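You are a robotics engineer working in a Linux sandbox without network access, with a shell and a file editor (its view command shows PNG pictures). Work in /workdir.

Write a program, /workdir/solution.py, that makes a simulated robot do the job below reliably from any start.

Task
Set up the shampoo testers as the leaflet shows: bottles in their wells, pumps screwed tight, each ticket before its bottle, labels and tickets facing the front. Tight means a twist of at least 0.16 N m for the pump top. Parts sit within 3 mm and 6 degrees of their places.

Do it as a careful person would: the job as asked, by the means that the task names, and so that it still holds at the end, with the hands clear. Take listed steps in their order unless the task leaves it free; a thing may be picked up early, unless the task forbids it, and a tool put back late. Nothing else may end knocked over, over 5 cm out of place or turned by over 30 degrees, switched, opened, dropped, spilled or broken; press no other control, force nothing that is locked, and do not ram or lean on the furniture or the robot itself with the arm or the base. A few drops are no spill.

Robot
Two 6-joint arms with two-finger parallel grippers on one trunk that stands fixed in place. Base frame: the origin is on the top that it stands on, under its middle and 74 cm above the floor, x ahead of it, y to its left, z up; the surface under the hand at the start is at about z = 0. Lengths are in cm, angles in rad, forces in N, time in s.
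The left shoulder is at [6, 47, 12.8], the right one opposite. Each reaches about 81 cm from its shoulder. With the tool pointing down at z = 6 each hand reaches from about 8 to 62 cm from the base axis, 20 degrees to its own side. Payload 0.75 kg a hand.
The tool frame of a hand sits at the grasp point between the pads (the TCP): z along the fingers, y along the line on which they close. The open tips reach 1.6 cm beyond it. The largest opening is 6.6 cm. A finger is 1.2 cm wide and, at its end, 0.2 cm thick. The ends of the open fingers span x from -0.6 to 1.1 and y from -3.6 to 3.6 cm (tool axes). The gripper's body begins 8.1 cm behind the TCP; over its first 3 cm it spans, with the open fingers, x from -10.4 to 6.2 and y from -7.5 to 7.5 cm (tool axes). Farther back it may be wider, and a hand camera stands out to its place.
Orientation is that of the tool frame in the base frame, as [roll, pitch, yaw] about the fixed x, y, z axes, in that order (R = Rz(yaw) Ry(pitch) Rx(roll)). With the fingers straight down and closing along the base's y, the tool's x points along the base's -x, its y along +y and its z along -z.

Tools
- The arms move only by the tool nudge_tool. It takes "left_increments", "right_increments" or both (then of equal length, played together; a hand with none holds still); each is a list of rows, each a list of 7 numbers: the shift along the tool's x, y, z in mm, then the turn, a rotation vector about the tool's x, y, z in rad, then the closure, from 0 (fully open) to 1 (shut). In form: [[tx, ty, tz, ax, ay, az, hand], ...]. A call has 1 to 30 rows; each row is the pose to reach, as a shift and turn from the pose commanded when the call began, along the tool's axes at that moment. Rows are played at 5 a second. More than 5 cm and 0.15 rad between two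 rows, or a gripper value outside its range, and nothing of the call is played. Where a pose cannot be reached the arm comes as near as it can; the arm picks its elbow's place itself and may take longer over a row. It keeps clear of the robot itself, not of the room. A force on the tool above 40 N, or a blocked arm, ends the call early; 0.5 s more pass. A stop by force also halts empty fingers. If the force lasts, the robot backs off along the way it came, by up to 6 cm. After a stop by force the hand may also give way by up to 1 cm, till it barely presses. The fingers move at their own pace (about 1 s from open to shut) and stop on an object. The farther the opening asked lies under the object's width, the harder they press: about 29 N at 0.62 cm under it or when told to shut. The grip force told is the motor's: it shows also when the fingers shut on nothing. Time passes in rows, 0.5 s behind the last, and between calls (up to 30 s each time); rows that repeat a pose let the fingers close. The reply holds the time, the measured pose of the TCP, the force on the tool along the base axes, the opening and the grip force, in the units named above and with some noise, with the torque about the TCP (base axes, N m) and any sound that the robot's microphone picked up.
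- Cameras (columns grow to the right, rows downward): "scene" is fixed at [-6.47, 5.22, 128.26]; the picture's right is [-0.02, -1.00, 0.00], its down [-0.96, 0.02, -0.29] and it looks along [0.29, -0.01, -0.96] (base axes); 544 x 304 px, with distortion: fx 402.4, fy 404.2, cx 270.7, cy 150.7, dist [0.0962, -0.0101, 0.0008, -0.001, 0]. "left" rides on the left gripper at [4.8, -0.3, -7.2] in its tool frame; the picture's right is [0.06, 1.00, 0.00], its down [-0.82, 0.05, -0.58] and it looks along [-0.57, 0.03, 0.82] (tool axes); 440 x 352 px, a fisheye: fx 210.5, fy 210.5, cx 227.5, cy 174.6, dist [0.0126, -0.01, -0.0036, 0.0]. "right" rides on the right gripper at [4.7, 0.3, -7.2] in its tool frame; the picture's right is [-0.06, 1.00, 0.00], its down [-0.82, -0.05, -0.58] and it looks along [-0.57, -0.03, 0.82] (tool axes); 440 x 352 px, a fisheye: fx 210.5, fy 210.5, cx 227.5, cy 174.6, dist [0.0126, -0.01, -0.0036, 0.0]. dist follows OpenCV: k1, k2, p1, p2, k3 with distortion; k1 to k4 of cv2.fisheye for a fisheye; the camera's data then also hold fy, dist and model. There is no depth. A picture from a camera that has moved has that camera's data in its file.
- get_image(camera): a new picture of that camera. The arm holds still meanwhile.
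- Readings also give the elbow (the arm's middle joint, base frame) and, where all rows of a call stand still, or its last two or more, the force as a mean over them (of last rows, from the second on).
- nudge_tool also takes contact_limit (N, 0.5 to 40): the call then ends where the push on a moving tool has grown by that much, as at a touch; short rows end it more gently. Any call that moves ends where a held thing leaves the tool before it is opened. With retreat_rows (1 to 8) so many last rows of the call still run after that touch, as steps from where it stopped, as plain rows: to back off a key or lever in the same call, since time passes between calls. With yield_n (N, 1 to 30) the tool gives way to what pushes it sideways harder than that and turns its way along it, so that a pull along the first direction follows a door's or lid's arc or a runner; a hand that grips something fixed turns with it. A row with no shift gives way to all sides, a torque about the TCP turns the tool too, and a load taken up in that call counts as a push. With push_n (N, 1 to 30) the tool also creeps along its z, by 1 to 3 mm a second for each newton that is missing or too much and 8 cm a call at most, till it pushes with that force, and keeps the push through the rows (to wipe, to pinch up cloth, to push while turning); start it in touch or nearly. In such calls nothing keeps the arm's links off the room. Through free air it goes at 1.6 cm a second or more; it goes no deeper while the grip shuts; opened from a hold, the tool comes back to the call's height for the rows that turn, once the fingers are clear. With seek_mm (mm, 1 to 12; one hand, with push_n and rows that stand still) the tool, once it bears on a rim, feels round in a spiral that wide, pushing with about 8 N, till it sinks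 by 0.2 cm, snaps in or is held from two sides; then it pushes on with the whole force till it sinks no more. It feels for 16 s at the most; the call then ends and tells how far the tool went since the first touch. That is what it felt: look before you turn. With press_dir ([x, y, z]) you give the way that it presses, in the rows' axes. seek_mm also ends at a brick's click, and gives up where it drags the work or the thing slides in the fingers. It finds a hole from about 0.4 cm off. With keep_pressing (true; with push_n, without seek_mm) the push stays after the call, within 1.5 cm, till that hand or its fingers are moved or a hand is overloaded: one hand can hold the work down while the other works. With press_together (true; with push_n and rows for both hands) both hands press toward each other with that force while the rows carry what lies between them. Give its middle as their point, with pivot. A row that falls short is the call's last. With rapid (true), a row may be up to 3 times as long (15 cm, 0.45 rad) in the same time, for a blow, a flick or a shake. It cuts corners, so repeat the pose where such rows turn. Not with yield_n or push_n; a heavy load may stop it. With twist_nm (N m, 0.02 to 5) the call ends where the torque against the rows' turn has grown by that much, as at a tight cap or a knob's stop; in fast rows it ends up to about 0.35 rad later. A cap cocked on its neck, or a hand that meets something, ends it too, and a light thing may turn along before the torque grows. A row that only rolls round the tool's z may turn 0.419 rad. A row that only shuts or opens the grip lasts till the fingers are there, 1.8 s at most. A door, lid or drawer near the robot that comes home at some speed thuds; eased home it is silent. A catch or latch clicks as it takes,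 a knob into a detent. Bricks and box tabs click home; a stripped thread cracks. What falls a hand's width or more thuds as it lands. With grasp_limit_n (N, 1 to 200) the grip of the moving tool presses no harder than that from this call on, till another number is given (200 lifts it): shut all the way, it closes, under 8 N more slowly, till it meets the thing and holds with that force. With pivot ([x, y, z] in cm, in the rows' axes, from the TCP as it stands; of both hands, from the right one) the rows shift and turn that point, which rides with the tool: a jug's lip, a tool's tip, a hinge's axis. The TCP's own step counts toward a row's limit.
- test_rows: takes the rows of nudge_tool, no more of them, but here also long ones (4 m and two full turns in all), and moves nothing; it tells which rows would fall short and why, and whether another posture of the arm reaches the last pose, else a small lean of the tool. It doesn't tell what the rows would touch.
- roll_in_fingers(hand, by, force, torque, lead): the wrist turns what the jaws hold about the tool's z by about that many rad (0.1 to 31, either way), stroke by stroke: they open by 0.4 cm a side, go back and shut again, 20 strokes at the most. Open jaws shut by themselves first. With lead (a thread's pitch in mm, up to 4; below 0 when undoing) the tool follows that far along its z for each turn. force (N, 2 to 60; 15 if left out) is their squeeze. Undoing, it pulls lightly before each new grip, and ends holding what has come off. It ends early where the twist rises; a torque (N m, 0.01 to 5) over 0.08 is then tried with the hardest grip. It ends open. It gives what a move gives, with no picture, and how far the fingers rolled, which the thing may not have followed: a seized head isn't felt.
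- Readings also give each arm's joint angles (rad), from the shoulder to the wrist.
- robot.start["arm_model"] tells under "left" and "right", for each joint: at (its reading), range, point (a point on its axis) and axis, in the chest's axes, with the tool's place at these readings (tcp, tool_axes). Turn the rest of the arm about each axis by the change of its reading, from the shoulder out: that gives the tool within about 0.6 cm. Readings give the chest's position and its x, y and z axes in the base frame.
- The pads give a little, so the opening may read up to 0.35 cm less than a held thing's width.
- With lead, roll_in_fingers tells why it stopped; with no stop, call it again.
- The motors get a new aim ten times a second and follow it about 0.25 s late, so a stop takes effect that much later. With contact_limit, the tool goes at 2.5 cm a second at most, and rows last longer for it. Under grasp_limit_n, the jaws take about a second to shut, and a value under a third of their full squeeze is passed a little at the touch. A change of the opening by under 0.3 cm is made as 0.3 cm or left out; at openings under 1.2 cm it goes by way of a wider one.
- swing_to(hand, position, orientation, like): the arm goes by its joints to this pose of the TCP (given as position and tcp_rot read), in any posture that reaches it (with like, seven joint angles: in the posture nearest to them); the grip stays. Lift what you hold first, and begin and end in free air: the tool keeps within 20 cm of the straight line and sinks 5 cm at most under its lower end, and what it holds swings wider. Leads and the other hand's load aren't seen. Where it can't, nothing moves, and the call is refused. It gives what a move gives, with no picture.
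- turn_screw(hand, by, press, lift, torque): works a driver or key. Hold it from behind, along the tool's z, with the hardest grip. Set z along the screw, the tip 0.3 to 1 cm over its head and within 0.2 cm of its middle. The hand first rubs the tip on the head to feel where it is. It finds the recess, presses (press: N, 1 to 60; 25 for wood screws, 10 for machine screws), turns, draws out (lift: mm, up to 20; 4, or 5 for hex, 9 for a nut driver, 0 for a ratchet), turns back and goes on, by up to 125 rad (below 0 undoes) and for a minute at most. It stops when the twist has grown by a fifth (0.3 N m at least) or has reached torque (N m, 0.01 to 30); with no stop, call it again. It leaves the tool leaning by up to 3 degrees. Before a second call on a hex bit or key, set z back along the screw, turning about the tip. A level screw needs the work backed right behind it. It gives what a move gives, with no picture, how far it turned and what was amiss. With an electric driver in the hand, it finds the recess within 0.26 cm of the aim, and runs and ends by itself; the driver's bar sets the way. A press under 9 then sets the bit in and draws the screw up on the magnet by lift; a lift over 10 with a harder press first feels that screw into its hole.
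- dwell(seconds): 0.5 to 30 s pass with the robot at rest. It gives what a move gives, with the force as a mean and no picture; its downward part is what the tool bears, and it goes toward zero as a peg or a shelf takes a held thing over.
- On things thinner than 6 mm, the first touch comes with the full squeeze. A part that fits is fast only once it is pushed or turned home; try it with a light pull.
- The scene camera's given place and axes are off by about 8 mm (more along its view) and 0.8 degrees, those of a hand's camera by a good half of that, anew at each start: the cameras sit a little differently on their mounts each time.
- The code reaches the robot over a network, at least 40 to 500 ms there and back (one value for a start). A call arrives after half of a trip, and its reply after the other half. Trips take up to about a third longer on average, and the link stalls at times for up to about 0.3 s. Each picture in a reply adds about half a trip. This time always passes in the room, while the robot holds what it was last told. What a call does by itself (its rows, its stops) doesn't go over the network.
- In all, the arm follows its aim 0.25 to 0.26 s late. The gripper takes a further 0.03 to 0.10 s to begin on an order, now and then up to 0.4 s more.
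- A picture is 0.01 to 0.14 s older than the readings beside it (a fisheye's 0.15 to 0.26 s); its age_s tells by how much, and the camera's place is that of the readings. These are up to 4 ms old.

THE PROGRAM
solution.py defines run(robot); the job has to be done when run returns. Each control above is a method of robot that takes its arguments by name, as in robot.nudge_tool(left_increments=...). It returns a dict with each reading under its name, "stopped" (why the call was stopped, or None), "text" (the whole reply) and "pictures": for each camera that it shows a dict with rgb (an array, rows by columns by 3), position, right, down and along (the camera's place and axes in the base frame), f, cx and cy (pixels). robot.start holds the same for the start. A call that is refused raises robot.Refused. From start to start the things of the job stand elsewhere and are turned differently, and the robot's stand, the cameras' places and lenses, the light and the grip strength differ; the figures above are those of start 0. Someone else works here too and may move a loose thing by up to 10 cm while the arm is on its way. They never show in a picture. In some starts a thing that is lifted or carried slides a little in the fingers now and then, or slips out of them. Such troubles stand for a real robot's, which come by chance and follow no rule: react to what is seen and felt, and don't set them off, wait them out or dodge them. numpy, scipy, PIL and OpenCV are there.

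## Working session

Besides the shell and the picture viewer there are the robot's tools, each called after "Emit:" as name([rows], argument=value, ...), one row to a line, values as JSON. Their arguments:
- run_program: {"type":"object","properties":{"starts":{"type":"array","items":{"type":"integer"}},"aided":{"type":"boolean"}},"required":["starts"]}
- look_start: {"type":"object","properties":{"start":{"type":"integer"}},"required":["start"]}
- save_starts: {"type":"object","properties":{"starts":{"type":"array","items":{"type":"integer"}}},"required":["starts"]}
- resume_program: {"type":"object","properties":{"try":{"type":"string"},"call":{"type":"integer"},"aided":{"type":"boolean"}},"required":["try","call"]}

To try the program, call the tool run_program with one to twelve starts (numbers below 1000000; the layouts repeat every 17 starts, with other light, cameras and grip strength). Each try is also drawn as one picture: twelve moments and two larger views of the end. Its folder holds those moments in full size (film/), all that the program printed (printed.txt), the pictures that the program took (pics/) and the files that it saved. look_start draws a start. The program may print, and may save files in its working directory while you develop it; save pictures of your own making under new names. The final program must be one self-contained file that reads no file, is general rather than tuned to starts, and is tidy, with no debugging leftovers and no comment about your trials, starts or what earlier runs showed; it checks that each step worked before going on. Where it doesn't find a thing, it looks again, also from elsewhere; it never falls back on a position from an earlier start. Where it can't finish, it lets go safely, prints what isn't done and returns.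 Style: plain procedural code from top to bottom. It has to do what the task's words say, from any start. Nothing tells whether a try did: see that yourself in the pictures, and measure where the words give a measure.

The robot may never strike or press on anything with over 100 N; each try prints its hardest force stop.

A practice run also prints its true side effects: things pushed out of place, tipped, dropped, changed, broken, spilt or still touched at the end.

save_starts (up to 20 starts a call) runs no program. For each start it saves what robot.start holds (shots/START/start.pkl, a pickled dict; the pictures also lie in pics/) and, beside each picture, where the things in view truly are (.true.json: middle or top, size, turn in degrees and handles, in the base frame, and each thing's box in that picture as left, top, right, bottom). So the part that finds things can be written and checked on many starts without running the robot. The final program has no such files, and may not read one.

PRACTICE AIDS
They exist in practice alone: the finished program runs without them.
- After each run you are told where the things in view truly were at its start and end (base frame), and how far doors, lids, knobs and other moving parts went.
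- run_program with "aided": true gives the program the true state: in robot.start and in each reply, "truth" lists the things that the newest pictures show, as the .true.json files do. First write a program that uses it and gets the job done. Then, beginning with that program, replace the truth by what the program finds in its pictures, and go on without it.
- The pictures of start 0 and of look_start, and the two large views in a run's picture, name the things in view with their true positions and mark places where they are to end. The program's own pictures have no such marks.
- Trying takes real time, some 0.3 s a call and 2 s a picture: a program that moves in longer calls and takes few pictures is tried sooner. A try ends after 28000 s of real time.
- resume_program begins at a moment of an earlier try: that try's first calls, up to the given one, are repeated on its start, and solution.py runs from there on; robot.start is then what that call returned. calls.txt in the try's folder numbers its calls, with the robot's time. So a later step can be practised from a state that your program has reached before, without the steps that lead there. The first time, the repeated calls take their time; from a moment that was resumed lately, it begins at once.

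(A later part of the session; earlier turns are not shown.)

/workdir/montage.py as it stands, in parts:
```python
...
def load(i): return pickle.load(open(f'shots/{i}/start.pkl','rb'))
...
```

View /workdir/tmp/m0.png

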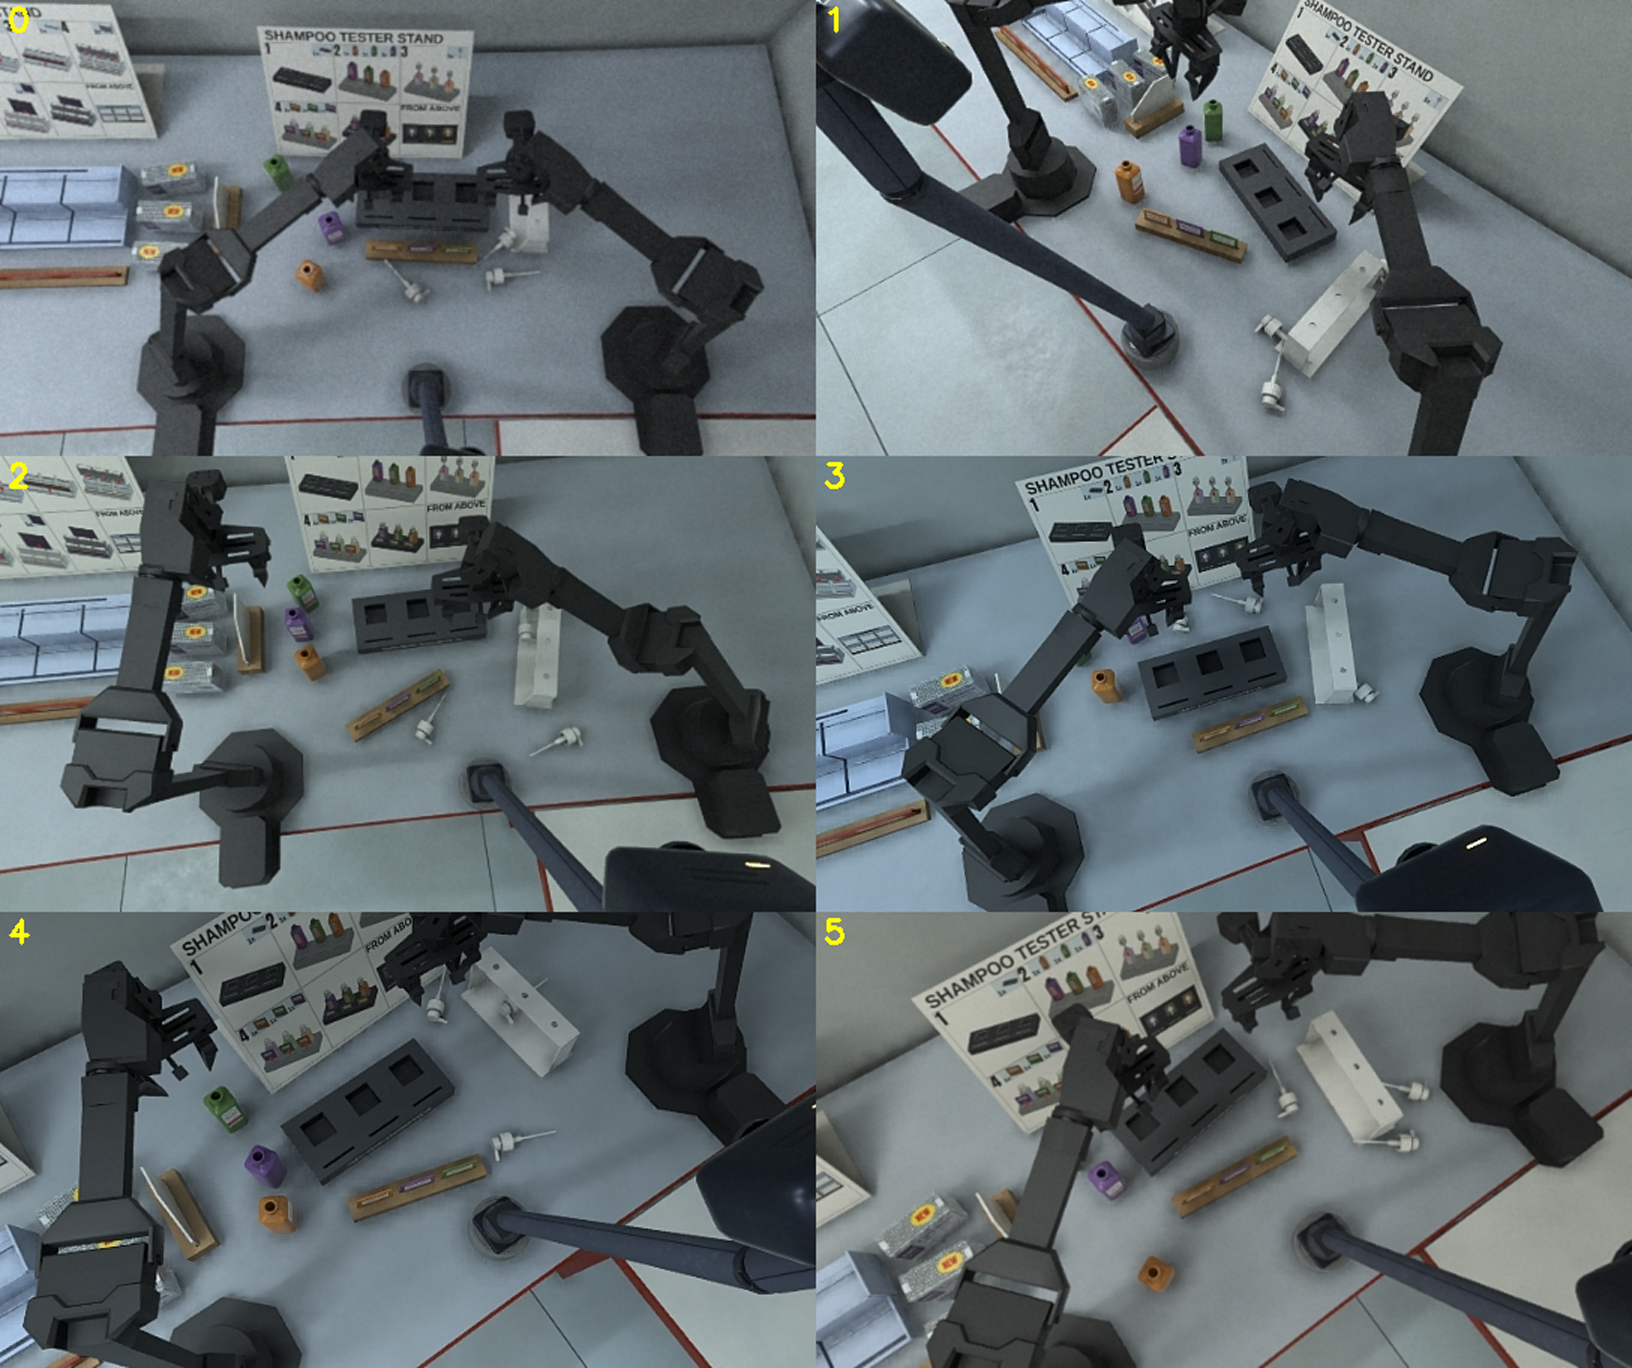

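View /workdir/tmp/m1.png

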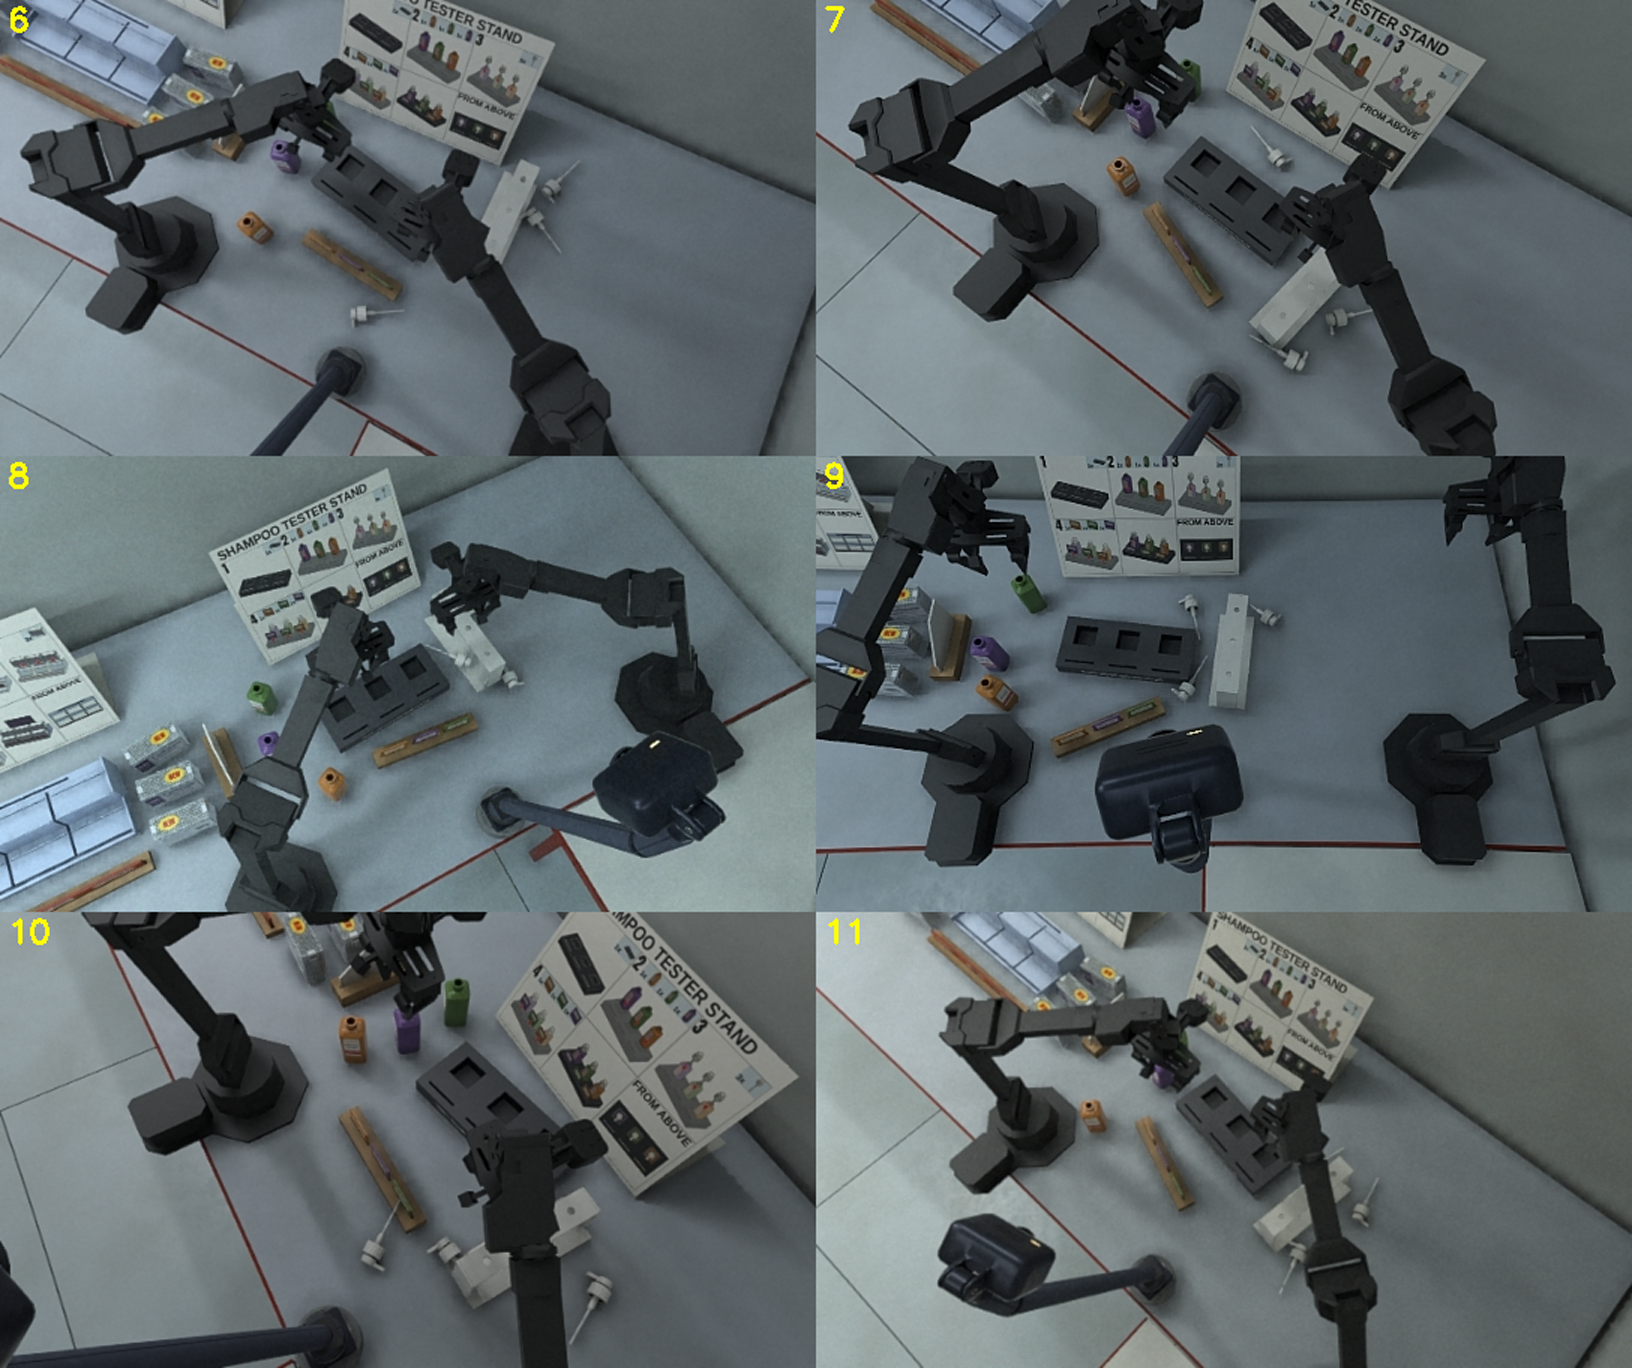

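View /workdir/tmp/m2.png

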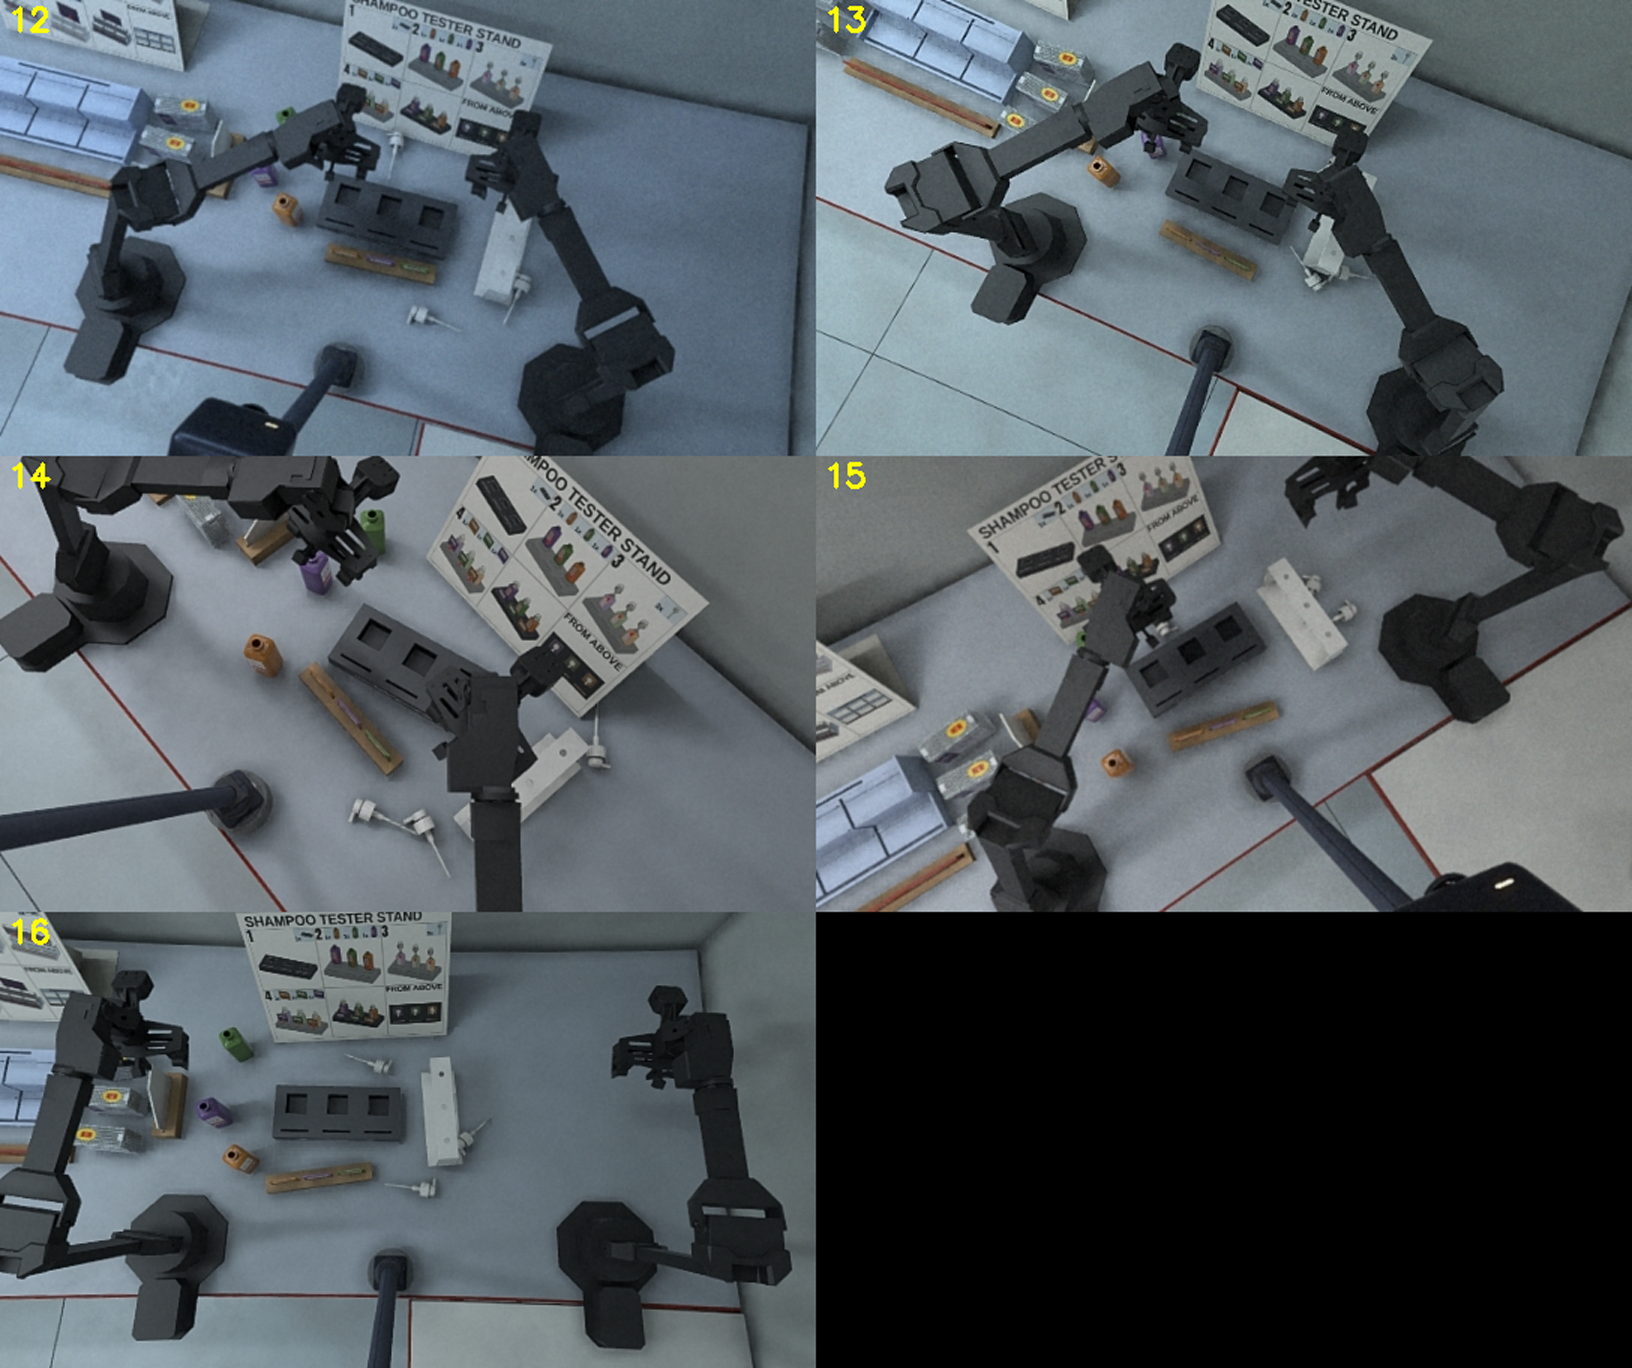

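```bash
cd /workdir && cat > truth.py <<'EOF'
import json
def truth(i):
    d={}
    out=[]
    for c in ('scene','left','right'):
        for t in json.load(open(f'shots/{i}/pics/000_{c}.true.json'))['things']:
            k=(t['name'],tuple(t['centre']))
            if k not in d:
                d[k]=1; out.append(t)
    return out
if __name__=='__main__':
    import collections
    by=collections.defaultdict(list)
    for i in range(17):
        for t in truth(i):
            by[t['name']].append((i,t))
    for n,l in by.items():
        print(n,l[0][1]['size'], [k for k in l[0][1] if k not in('name','centre','size','yaw','tilt','foot_top_z','box')])
        if 'ticket' in n and 'rest' not in n: continue
        print('   '+' | '.join(f"{i}:{t['centre']} {t['yaw']:.0f}"+(f" t{t['tilt']}" if t['tilt'] else '') for i,t in l))
EOF
python3 truth.py
```

```text
tester stand [29.0, 12.4, 3.4] []
   0:[40.1, -0.7, 1.7] -93 | 1:[40.1, 8.1, 1.7] 77 | 2:[37.8, 9.2, 1.7] -88 | 3:[28.2, 2.8, 1.7] -92 | 4:[29.9, 6.3, 1.7] -87 | 5:[34.9, 4.4, 1.7] -82 | 6:[35.8, 10.6, 1.7] -101 | 7:[34.3, 19.7, 1.7] -93 | 8:[34.8, 10.4, 1.7] -85 | 9:[30.7, 18.4, 1.7] -97 | 10:[41.9, 19.2, 1.7] -78 | 11:[36.9, 10.2, 1.7] -98 | 12:[33.7, -1.3, 1.7] -91 | 13:[33.6, 9.9, 1.7] -90 | 14:[37.2, -2.2, 1.7] -72 | 15:[29.5, -1.0, 1.7] -90 | 16:[35.3, 13.3, 1.7] -90
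wild fig tester [4.4, 4.4, 10.5] []
   0:[33.3, 19.0, 5.3] -68 | 1:[34.6, 30.3, 5.3] 113 | 2:[37.7, 35.6, 5.3] -89 | 3:[42.9, 15.8, 5.3] -74 | 4:[29.7, 26.6, 5.3] 33 | 5:[29.6, 24.5, 5.3] -84 | 6:[34.3, 33.0, 5.3] -74 | 7:[36.5, 46.1, 5.3] -89 | 8:[33.8, 36.8, 5.3] -95 | 9:[28.4, 46.9, 5.3] -95 | 10:[36.1, 41.4, 5.3] -106 | 11:[36.1, 33.2, 5.3] -93 | 12:[36.3, 27.2, 5.3] -70 | 13:[36.8, 31.3, 5.3] -51 | 14:[35.9, 23.5, 5.3] 22 | 15:[31.8, 23.4, 5.3] -76 | 16:[34.1, 40.6, 5.3] -68
wild fig ticket [6.0, 0.3, 5.2] []
olive leaf tester [4.4, 4.4, 10.5] []
   0:[46.2, 30.6, 5.3] -146 | 1:[44.0, 33.2, 5.3] -127 | 2:[45.0, 34.4, 5.3] -54 | 3:[41.7, 28.6, 5.3] -145 | 4:[42.5, 27.2, 5.3] -84 | 5:[37.9, 28.1, 5.3] -122 | 6:[47.2, 30.7, 5.3] -95 | 7:[49.8, 43.4, 5.3] -86 | 8:[45.5, 34.5, 5.3] -135 | 9:[43.3, 40.7, 5.3] -147 | 10:[46.9, 42.1, 5.3] -116 | 11:[44.0, 34.9, 5.3] -126 | 12:[48.1, 24.8, 5.3] -141 | 13:[44.7, 30.6, 5.3] -36 | 14:[49.3, 22.8, 5.3] -128 | 15:[43.0, 16.4, 5.3] -111 | 16:[50.6, 37.1, 5.3] -150
olive leaf ticket [6.0, 0.3, 5.2] []
almond tester [4.4, 4.4, 10.5] []
   0:[23.0, 23.1, 5.3] 61 | 1:[17.8, 30.8, 5.3] 14 | 2:[28.5, 33.4, 5.3] 23 | 3:[31.2, 24.1, 5.3] -12 | 4:[21.6, 28.9, 5.3] -31 | 5:[11.6, 26.1, 5.3] 26 | 6:[17.5, 30.5, 5.3] -17 | 7:[23.9, 40.5, 5.3] -12 | 8:[20.8, 28.7, 5.3] 118 | 9:[19.5, 44.0, 5.3] -25 | 10:[26.6, 44.1, 5.3] -33 | 11:[17.0, 36.3, 5.3] -43 | 12:[28.9, 19.4, 5.3] -8 | 13:[26.0, 38.7, 5.3] 74 | 14:[18.5, 16.8, 5.3] -61 | 15:[18.5, 23.9, 5.3] 3 | 16:[23.7, 33.7, 5.3] -34
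almond ticket [6.0, 0.3, 5.2] []
pump top [3.1, 4.6, 11.5] []
   0:[23.0, 3.6, 1.3] -50 t90 | 0:[22.6, -19.7, 1.3] -175 t90 | 0:[29.2, -15.6, 0.8] 51 t80 | 1:[13.1, -19.8, 1.3] -58 t90 | 1:[47.3, -19.5, 1.3] -93 t90 | 1:[17.8, -16.6, 1.3] -179 t90 | 2:[6.2, -15.9, 1.3] 20 t90 | 2:[15.0, 8.0, 1.3] -127 t90 | 2:[35.6, -15.4, 1.7] -97 t90 | 3:[43.1, -7.9, 1.3] -36 t90 | 3:[44.5, 3.5, 2.3] 72 t96 | 3:[17.5, -25.1, 1.3] -68 t90 | 4:[32.3, -31.1, 1.8] -175 t90 | 4:[42.3, -18.4, 1.3] -137 t90 | 4:[9.7, -13.2, 1.3] 159 t90 | 5:[8.2, -21.2, 1.3] -36 t90 | 5:[27.7, -11.2, 1.3] -103 t90 | 5:[15.3, -30.0, 1.3] -50 t90 | 6:[13.4, -1.3, 1.3] -148 t90 | 6:[45.8, -24.9, 1.3] 156 t89 | 6:[59.3, -24.2, 1.3] -109 t90 | 7:[14.7, -4.1, 1.3] 7 t90 | 7:[28.5, -13.5, 1.3] -131 t90 | 7:[49.2, 21.3, 1.3] -18 t90 | 8:[28.8, -19.1, 1.3] -95 t90 | 8:[37.7, -8.6, 1.8] -51 t90 | 8:[45.0, -17.1, 1.3] 11 t90 | 9:[24.7, 3.8, 2.0] 62 t90 | 9:[39.0, 4.2, 1.3] 103 t90 | 9:[42.1, -11.0, 1.3] -38 t90 | 10:[22.3, -0.7, 1.6] 6 t90 | 10:[36.2, -14.3, 1.3] 116 t90 | 10:[15.4, 10.3, 1.9] -92 t96 | 11:[46.0, -23.4, 1.3] -77 t90 | 11:[21.8, -19.7, 1.2] 106 t90 | 11:[46.2, -10.6, 1.3] -98 t89 | 12:[22.6, -31.6, 1.5] 76 t90 | 12:[13.5, -17.0, 1.3] 171 t90 | 12:[48.0, 1.5, 1.3] 93 t90 | 13:[25.9, -12.6, 1.3] -33 t90 | 13:[28.0, -23.8, 0.8] -154 t79 | 13:[48.6, -6.5, 1.3] 51 t90 | 14:[18.7, -26.4, 1.3] 165 t90 | 14:[15.5, -18.6, 1.3] -156 t90 | 14:[53.6, -32.3, 1.3] -49 t90 | 15:[43.7, 0.9, 1.3] -90 t90 | 15:[21.7, -31.6, 1.3] -4 t90 | 15:[28.2, -29.4, 1.2] 48 t88 | 16:[31.4, -19.3, 0.8] -124 t80 | 16:[48.9, 6.9, 1.3] -19 t90 | 16:[19.0, -3.9, 1.3] -7 t90
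ticket rest [24.0, 4.0, 2.2] []
   0:[28.6, 0.0, 1.1] -93 | 1:[20.1, 13.1, 1.1] -63 | 2:[18.4, 15.7, 1.1] -64 | 3:[15.3, -0.9, 1.1] -89 | 5:[18.2, 5.4, 1.1] -96 | 6:[20.4, 9.0, 1.1] -95 | 7:[18.5, 21.7, 1.1] -109 | 8:[21.4, 6.4, 1.1] -95 | 9:[13.2, 21.1, 1.1] -67 | 10:[19.8, 21.2, 1.1] -89 | 11:[20.7, 17.3, 1.1] -110 | 12:[23.2, -2.6, 1.1] -89 | 13:[19.9, 9.9, 1.1] -92 | 14:[23.0, -1.0, 1.1] -90 | 15:[14.0, 1.7, 1.1] -104 | 16:[20.3, 16.8, 1.1] -81
pump holder [8.0, 22.8, 9.8] []
   0:[39.7, -24.2, 4.9] -93 | 1:[27.8, -18.7, 4.9] -85 | 2:[26.3, -15.9, 4.9] -104 | 3:[24.9, -22.7, 4.9] -106 | 4:[29.8, -26.6, 4.9] -85 | 5:[20.7, -22.0, 4.9] -96 | 6:[44.2, -15.8, 4.9] -89 | 7:[26.0, -2.8, 4.9] -99 | 8:[37.7, -12.9, 4.9] -85 | 10:[32.8, -2.1, 4.9] -89 | 11:[34.6, -13.2, 4.9] -98 | 12:[32.9, -28.2, 4.9] -93 | 13:[37.3, -15.3, 4.9] -90 | 14:[36.1, -29.9, 4.9] -92 | 15:[25.1, -25.7, 4.9] -89
leaflet [42.0, 19.3, 26.5] []
   0:[61.2, 10.6, 13.3] -92 | 1:[64.7, 12.4, 13.3] -93 | 3:[58.4, 5.7, 13.3] -91 | 4:[54.4, -0.8, 13.3] -85 | 5:[56.1, 11.3, 13.3] -90 | 6:[64.5, 11.6, 13.3] -87 | 7:[64.8, 16.2, 13.3] -89 | 8:[65.5, 9.8, 13.3] -86 | 9:[60.7, 14.4, 13.3] -89 | 10:[63.7, 17.6, 13.3] -89 | 11:[64.2, 22.9, 13.3] -85 | 12:[63.3, -4.8, 13.3] -94 | 13:[64.2, 8.1, 13.3] -90 | 14:[63.7, -7.3, 13.3] -92 | 15:[58.6, 1.0, 13.3] -86
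lane divider [12.7, 0.4, 10.5] []
   0:[36.5, 42.0, 5.9] 0 | 1:[36.5, 47.0, 5.9] 0 | 2:[36.5, 47.0, 5.9] 0 | 3:[31.5, 42.0, 5.9] 0 | 4:[31.5, 42.0, 5.9] 0 | 5:[31.5, 42.0, 5.9] 0 | 6:[36.5, 47.0, 5.9] 0 | 7:[36.5, 57.0, 5.9] 0 | 8:[36.5, 47.0, 5.9] 0 | 9:[31.5, 57.0, 5.9] 0 | 10:[36.5, 57.0, 5.9] 0 | 11:[36.5, 52.0, 5.9] 0 | 12:[36.5, 37.0, 5.9] 0 | 13:[36.5, 47.0, 5.9] 0 | 14:[36.5, 37.0, 5.9] 0 | 15:[31.5, 37.0, 5.9] 0 | 16:[36.5, 52.0, 5.9] 0
divider rest [15.0, 5.0, 3.0] []
   0:[36.5, 42.0, 1.5] 0 | 1:[36.5, 47.0, 1.5] 0 | 2:[36.5, 47.0, 1.5] 0 | 3:[31.5, 42.0, 1.5] 0 | 4:[31.5, 42.0, 1.5] 0 | 5:[31.5, 42.0, 1.5] 0 | 6:[36.5, 47.0, 1.5] 0 | 7:[36.5, 57.0, 1.5] 0 | 8:[36.5, 47.0, 1.5] 0 | 9:[31.5, 57.0, 1.5] 0 | 10:[36.5, 57.0, 1.5] 0 | 11:[36.5, 52.0, 1.5] 0 | 12:[36.5, 37.0, 1.5] 0 | 13:[36.5, 47.0, 1.5] 0 | 14:[36.5, 37.0, 1.5] 0 | 15:[31.5, 37.0, 1.5] 0 | 16:[36.5, 52.0, 1.5] 0
new bud box [10.7, 4.3, 7.6] []
   2:[36.8, 58.2, 3.8] -93 | 2:[28.0, 58.2, 3.8] 86 | 3:[31.8, 53.2, 3.8] -93 | 4:[40.6, 53.2, 3.8] -82 | 4:[31.8, 53.2, 3.8] -93 | 5:[31.8, 53.2, 3.8] -93 | 6:[36.8, 58.2, 3.8] -93 | 9:[31.8, 68.2, 3.8] -93 | 9:[40.6, 68.2, 3.8] -82 | 12:[36.8, 48.2, 3.8] -93 | 13:[36.8, 58.2, 3.8] -93 | 14:[36.8, 48.2, 3.8] -93 | 15:[31.8, 48.2, 3.8] -93 | 16:[36.8, 63.2, 3.8] -93 | 16:[45.6, 63.2, 3.8] -82 | 16:[28.0, 63.2, 3.8] 86
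```

```bash
cd /workdir && python3 -c "
import pickle,cv2,numpy as np
ims=[]
for i in (0,3):
    s=pickle.load(open(f'shots/{i}/start.pkl','rb'))
    ims.append(np.hstack([cv2.resize(s['pictures'][c]['rgb'][::-1,::-1,::-1],None,fx=2,fy=2,interpolation=cv2.INTER_CUBIC) for c in ('left','right')]))
cv2.imwrite('tmp/a.png',np.vstack(ims))
"
```

```text
(no output)
```

View /workdir/tmp/a.png

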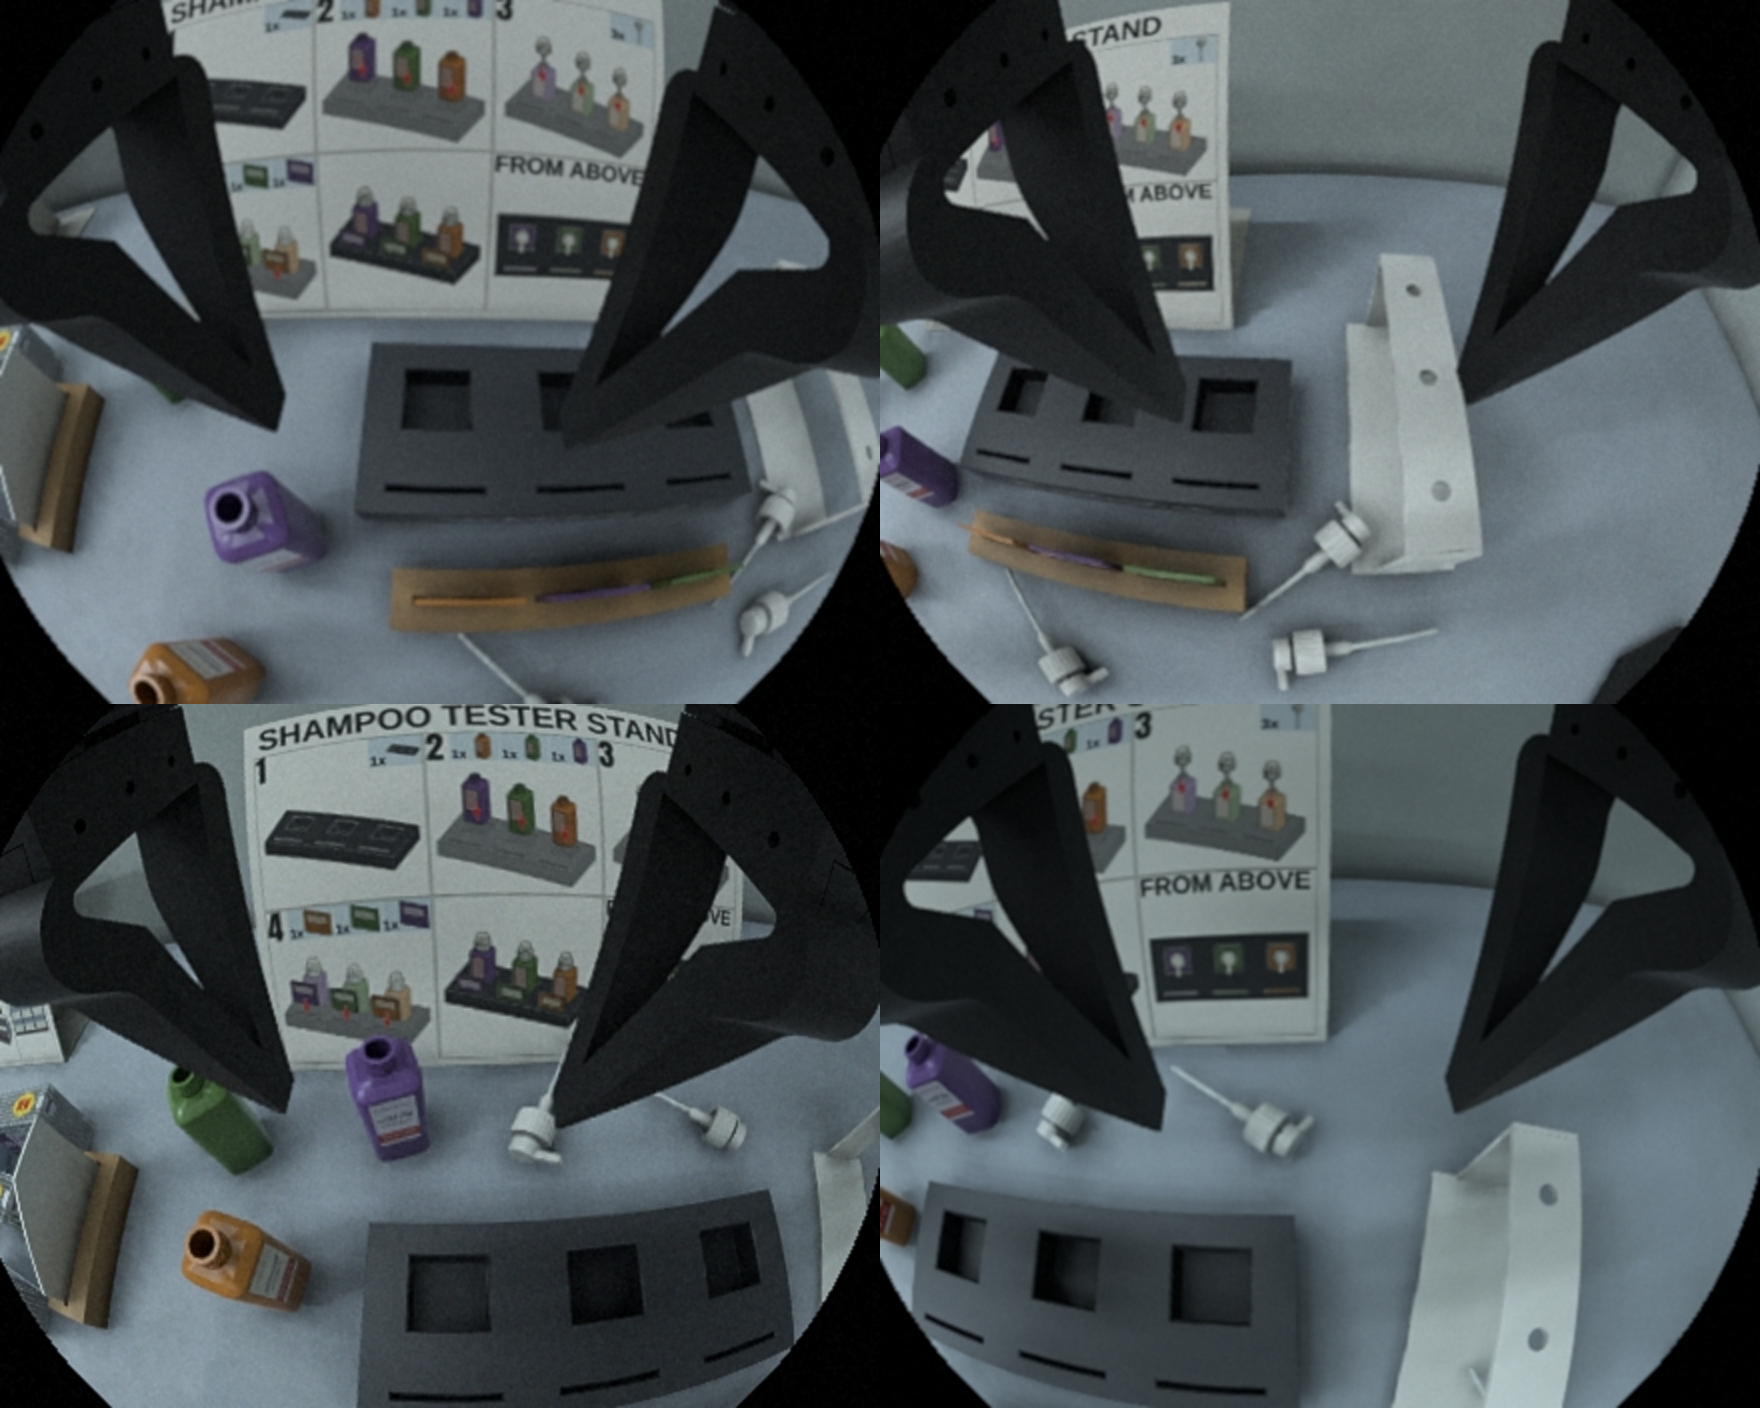

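```bash
cd /workdir && python3 -c "
from truth import truth
for i in range(17):
    T=truth(i)
    print(i,[(t['name'][:4],t['centre'],t['yaw'],t['tilt']) for t in T if t['name'].endswith('ticket')])
" | head -20
cat > solution.py <<'EOF'
import numpy as np, time, os, sys
from scipy.spatial.transform import Rotation as Rot
def run(robot):
    print([a for a in dir(robot) if not a.startswith('_')], os.getcwd(), sys.version)
    print(robot.start.keys())
    t=time.time()
    r=robot.nudge_tool(left_increments=[[0,0,-10*k,0,0,0,0] for k in range(1,6)])
    print(time.time()-t, r['text'], list(r.keys()), list(r['pictures'].keys()))
    t=time.time()
    r=robot.dwell(seconds=1)
    print(time.time()-t, r['text'], list(r['pictures'].keys()))
    t=time.time()
    r=robot.get_image(camera='left')
    print(time.time()-t, r['text'], list(r.keys()), list(r['pictures'].keys()))
    print(r.get('truth'))
    t=time.time()
    r=robot.test_rows(left_increments=[[-400,0,0,0,0,0,0]])
    print(time.time()-t, r)
    for k in range(8):
        r=robot.nudge_tool(left_increments=[[0,1,0,0,0,0,0]]*2)
        print(r['clock'],r['left_position'],r['left_tcp_rot'],r['left_force'],list(r['pictures'].keys()))
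    for k in range(8):
        r=robot.nudge_tool(left_increments=[[0,-1,0,0,0,0,0]]*2)
        print(r['clock'],r['left_position'],r['left_tcp_rot'],r['left_force'])
    t=time.time()
    r=robot.swing_to(hand='right',position=[30,-45,25],orientation=[3.1416,0,3.1416])
    print(time.time()-t, r['text'])
EOF
```

```text
0 [('wild', [28.6, 0.0, 3.1], -93.0, 0), ('oliv', [28.2, -7.5, 3.1], -93.0, 0), ('almo', [29.1, 7.4, 3.1], -93.0, 0)]
1 [('wild', [20.1, 13.1, 3.1], -63.0, 0), ('oliv', [23.5, 6.4, 3.1], -63.0, 0), ('almo', [16.7, 19.8, 3.1], -63.0, 0)]
2 [('wild', [18.3, 15.7, 3.1], -64.0, 0), ('oliv', [21.6, 8.9, 3.1], -64.0, 0), ('almo', [15.1, 22.4, 3.1], -64.0, 0)]
3 [('wild', [15.3, -0.9, 3.1], -89.0, 0), ('oliv', [15.4, -8.4, 3.1], -89.0, 0), ('almo', [15.2, 6.6, 3.1], -89.0, 0)]
4 [('wild', [13.5, 7.1, 3.1], -105.0, 0), ('oliv', [11.6, -0.1, 3.1], -105.0, 0), ('almo', [15.3, 14.4, 3.1], -105.0, 0)]
5 [('wild', [18.2, 5.4, 3.1], -96.0, 0), ('oliv', [17.4, -2.0, 3.1], -96.0, 0), ('almo', [19.0, 12.9, 3.1], -96.0, 0)]
6 [('wild', [20.4, 9.0, 3.1], -95.0, 0), ('oliv', [19.9, 1.6, 3.1], -95.0, 0), ('almo', [21.0, 16.5, 3.1], -95.0, 0)]
7 [('wild', [18.5, 21.7, 3.1], -109.0, 0), ('oliv', [16.1, 14.7, 3.1], -109.0, 0), ('almo', [21.0, 28.8, 3.1], -109.0, 0)]
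8 [('wild', [21.4, 6.4, 3.1], -95.0, 0), ('oliv', [20.7, -1.1, 3.1], -95.0, 0), ('almo', [22.0, 13.9, 3.1], -95.0, 0)]
9 [('wild', [13.2, 21.1, 3.1], -67.0, 0), ('oliv', [16.2, 14.3, 3.1], -67.0, 0), ('almo', [10.3, 28.0, 3.1], -67.0, 0)]
10 [('wild', [19.8, 21.2, 3.1], -89.0, 0), ('oliv', [20.0, 13.7, 3.1], -89.0, 0), ('almo', [19.7, 28.7, 3.1], -89.0, 0)]
11 [('wild', [20.7, 17.3, 3.1], -110.0, 0), ('oliv', [18.2, 10.3, 3.1], -110.0, 0), ('almo', [23.2, 24.4, 3.1], -110.0, 0)]
12 [('wild', [23.2, -2.6, 3.1], -89.0, 0), ('oliv', [23.4, -10.1, 3.1], -89.0, 0), ('almo', [23.0, 4.9, 3.1], -89.0, 0)]
13 [('wild', [19.9, 9.9, 3.1], -92.0, 0), ('oliv', [19.6, 2.4, 3.1], -92.0, 0), ('almo', [20.2, 17.4, 3.1], -92.0, 0)]
14 [('wild', [23.0, -1.0, 3.1], -90.0, 0), ('oliv', [23.0, -8.5, 3.1], -90.0, 0), ('almo', [23.0, 6.5, 3.1], -90.0, 0)]
15 [('wild', [14.0, 1.7, 3.1], -104.0, 0), ('oliv', [12.1, -5.5, 3.1], -104.0, 0), ('almo', [15.9, 9.0, 3.1], -104.0, 0)]
16 [('wild', [20.3, 16.8, 3.1], -81.0, 0), ('oliv', [21.4, 9.4, 3.1], -81.0, 0), ('almo', [19.2, 24.2, 3.1], -81.0, 0)]
```

Emit:
run_program(starts=[0], aided=true)

```text
start 0: the program ran to its end; ended at 22 s after 21 calls; force stops 0; side effects: none; picture: runs/003_start0/film.png
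truly, at the start (base frame, cm): tester stand middle [40.1, -0.7, 1.7], turned -93.0 degrees; wild fig tester middle [33.3, 19.0, 5.3], turned -68.0 degrees; wild fig ticket middle [28.6, 0.0, 3.1], turned -93.0 degrees; olive leaf tester middle [46.2, 30.6, 5.3], turned -146.0 degrees; olive leaf ticket middle [28.2, -7.5, 3.1], turned -93.0 degrees; almond tester middle [23.0, 23.1, 5.3], turned 61.0 degrees; almond ticket middle [29.1, 7.4, 3.1], turned -93.0 degrees; pump top middle [23.0, 3.6, 1.3], turned -50.0 degrees; pump top middle [22.6, -19.7, 1.3], turned -175.0 degrees; pump top middle [29.2, -15.6, 0.8], turned 51.0 degrees; ticket rest middle [28.6, 0.0, 1.1], turned -93.0 degrees; pump holder middle [39.7, -24.2, 4.9], turned -93.0 degrees; leaflet middle [61.2, 10.6, 13.3], turned -92.0 degrees; lane divider middle [36.5, 42.0, 5.9], turned 0.0 degrees; divider rest middle [36.5, 42.0, 1.5], turned 0.0 degrees
truly, at the end (base frame, cm): tester stand middle [40.1, -0.7, 1.7], turned -93.0 degrees; wild fig tester middle [33.3, 19.0, 5.3], turned -68.0 degrees; wild fig ticket middle [28.6, 0.0, 3.1], turned -93.0 degrees; olive leaf tester middle [46.2, 30.6, 5.3], turned -146.0 degrees; olive leaf ticket middle [28.2, -7.5, 3.1], turned -93.0 degrees; almond tester middle [23.0, 23.1, 5.3], turned 61.0 degrees; almond ticket middle [29.1, 7.4, 3.1], turned -93.0 degrees; pump top middle [23.0, 3.6, 1.3], turned -50.0 degrees; pump top middle [22.6, -19.7, 1.3], turned -175.0 degrees; pump top middle [29.2, -15.6, 0.8], turned 51.0 degrees; ticket rest middle [28.6, 0.0, 1.1], turned -93.0 degrees; pump holder middle [39.7, -24.2, 4.9], turned -93.0 degrees; leaflet middle [61.2, 10.6, 13.3], turned -92.0 degrees; lane divider middle [36.5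, 42.0, 5.9], turned 0.0 degrees; divider rest middle [36.5, 42.0, 1.5], turned 0.0 degrees
, 'foot_top_z': [-2.8, 4.4]}, {'name': 'pump holder', 'centre': [39.7, -24.2, 4.9], 'size': [8.0, 22.8, 9.8], 'yaw': -93.0, 'tilt': 0, 'foot_top_z': [0.0, 9.8]}, {'name': 'ticket rest', 'centre': [28.6, 0.0, 1.1], 'size': [24.0, 4.0, 2.2], 'yaw': -93.0, 'tilt': 0, 'foot_top_z': [0.0, 2.2]}, {'name': 'leaflet', 'centre': [61.2, 10.6, 13.3], 'size': [42.0, 19.3, 26.5], 'yaw': -92.0, 'tilt': 0, 'foot_top_z': [0.0, 26.5]}, {'name': 'lane divider', 'centre': [36.5, 42.0, 5.9], 'size': [12.7, 0.4, 10.5], 'yaw': 0.0, 'tilt': 0, 'foot_top_z': [0.6, 11.1]}, {'name': 'divider rest', 'centre': [36.5, 42.0, 1.5], 'size': [15.0, 5.0, 3.0], 'yaw': 0.0, 'tilt': 0, 'foot_top_z': [0.0, 3.0]}], 'pictures': {}}
4.6 [33.89, 9.63, 27.02] [3.122, -0.012, 3.138] [-4.1, 5.6, -2.6] []
5.6 [33.89, 9.63, 27.02] [3.122, -0.012, 3.138] [-0.5, 1.1, 0.7] []
6.7 [33.93, 9.57, 26.99] [3.124, -0.012, 3.138] [2.7, -3.3, 2.9] []
7.7 [33.91, 9.59, 26.89] [3.122, -0.012, 3.138] [3.1, -4.2, 2.8] []
8.7 [33.91, 9.64, 26.54] [3.117, -0.018, 3.138] [4.7, -7.2, 3.4] []
9.8 [33.92, 9.69, 26.49] [3.116, -0.019, 3.136] [3.5, -6.7, 4.7] []
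10.8 [33.87, 9.76, 26.35] [3.114, -0.02, 3.136] [3.3, -7.1, 4.1] []
11.8 [33.93, 9.83, 26.37] [3.114, -0.02, 3.136] [5.2, -7.3, 3.9] []
12.9 [33.94, 9.85, 26.36] [3.114, -0.02, 3.136] [3.9, -5.8, 1.4]
13.9 [33.94, 9.88, 26.38] [3.112, -0.02, 3.136] [-0.1, -1.1, -1.3]
14.9 [33.88, 9.92, 26.4] [3.112, -0.021, 3.136] [-1.4, 2.4, -3.5]
16.0 [33.9, 9.92, 26.54] [3.114, -0.02, 3.138] [-2.3, 3.7, -3.9]
17.0 [33.91, 9.91, 26.58] [3.114, -0.02, 3.136] [-1.6, 3.0, -2.3]
18.0 [33.95, 9.85, 26.74] [3.119, -0.016, 3.136] [-3.6, 5.8, -3.3]
19.1 [33.96, 9.82, 26.98] [3.122, -0.012, 3.136] [-4.0, 6.2, -4.4]
20.1 [34.01, 9.68, 26.89] [3.122, -0.012, 3.138] [-4.4, 6.9, -4.2]
1.0960896015167236 clock: 21.8
left_position: [34.0, 9.66, 26.9]
left_tcp_rot: [3.122, -0.012, 3.138]
left_force: [-3.7, 6.1, -4.2]
left_wrist_torque: [-0.03, -0.01, -0.03]
left_opening: 6.61
left_gripper_force: 0.1
left_joint angles: [0.929, 0.468, 0.0, 0.764, -0.002, 1.934, 0.922]
left_elbow: [17.29, 31.89, 36.91]
right_position: [30.17, -44.93, 24.61]
right_tcp_rot: [-3.136, -0.014, -3.14]
right_force: [3.7, 1.7, 1.3]
right_wrist_torque: [-0.01, 0.04, -0.06]
right_opening: 6.61
right_gripper_force: 0.0
right_joint angles: [0.089, -0.375, 0.0, 1.888, -0.003, 1.642, 0.087]
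right_elbow: [0.59, -47.49, 42.89]
chest position: [-0.01, -0.0, 12.8]
chest axes: [[1.0, -0.0001, 0.0], [0.0001, 1.0, 0.0], [0.0, 0.0, 1.0]]
```

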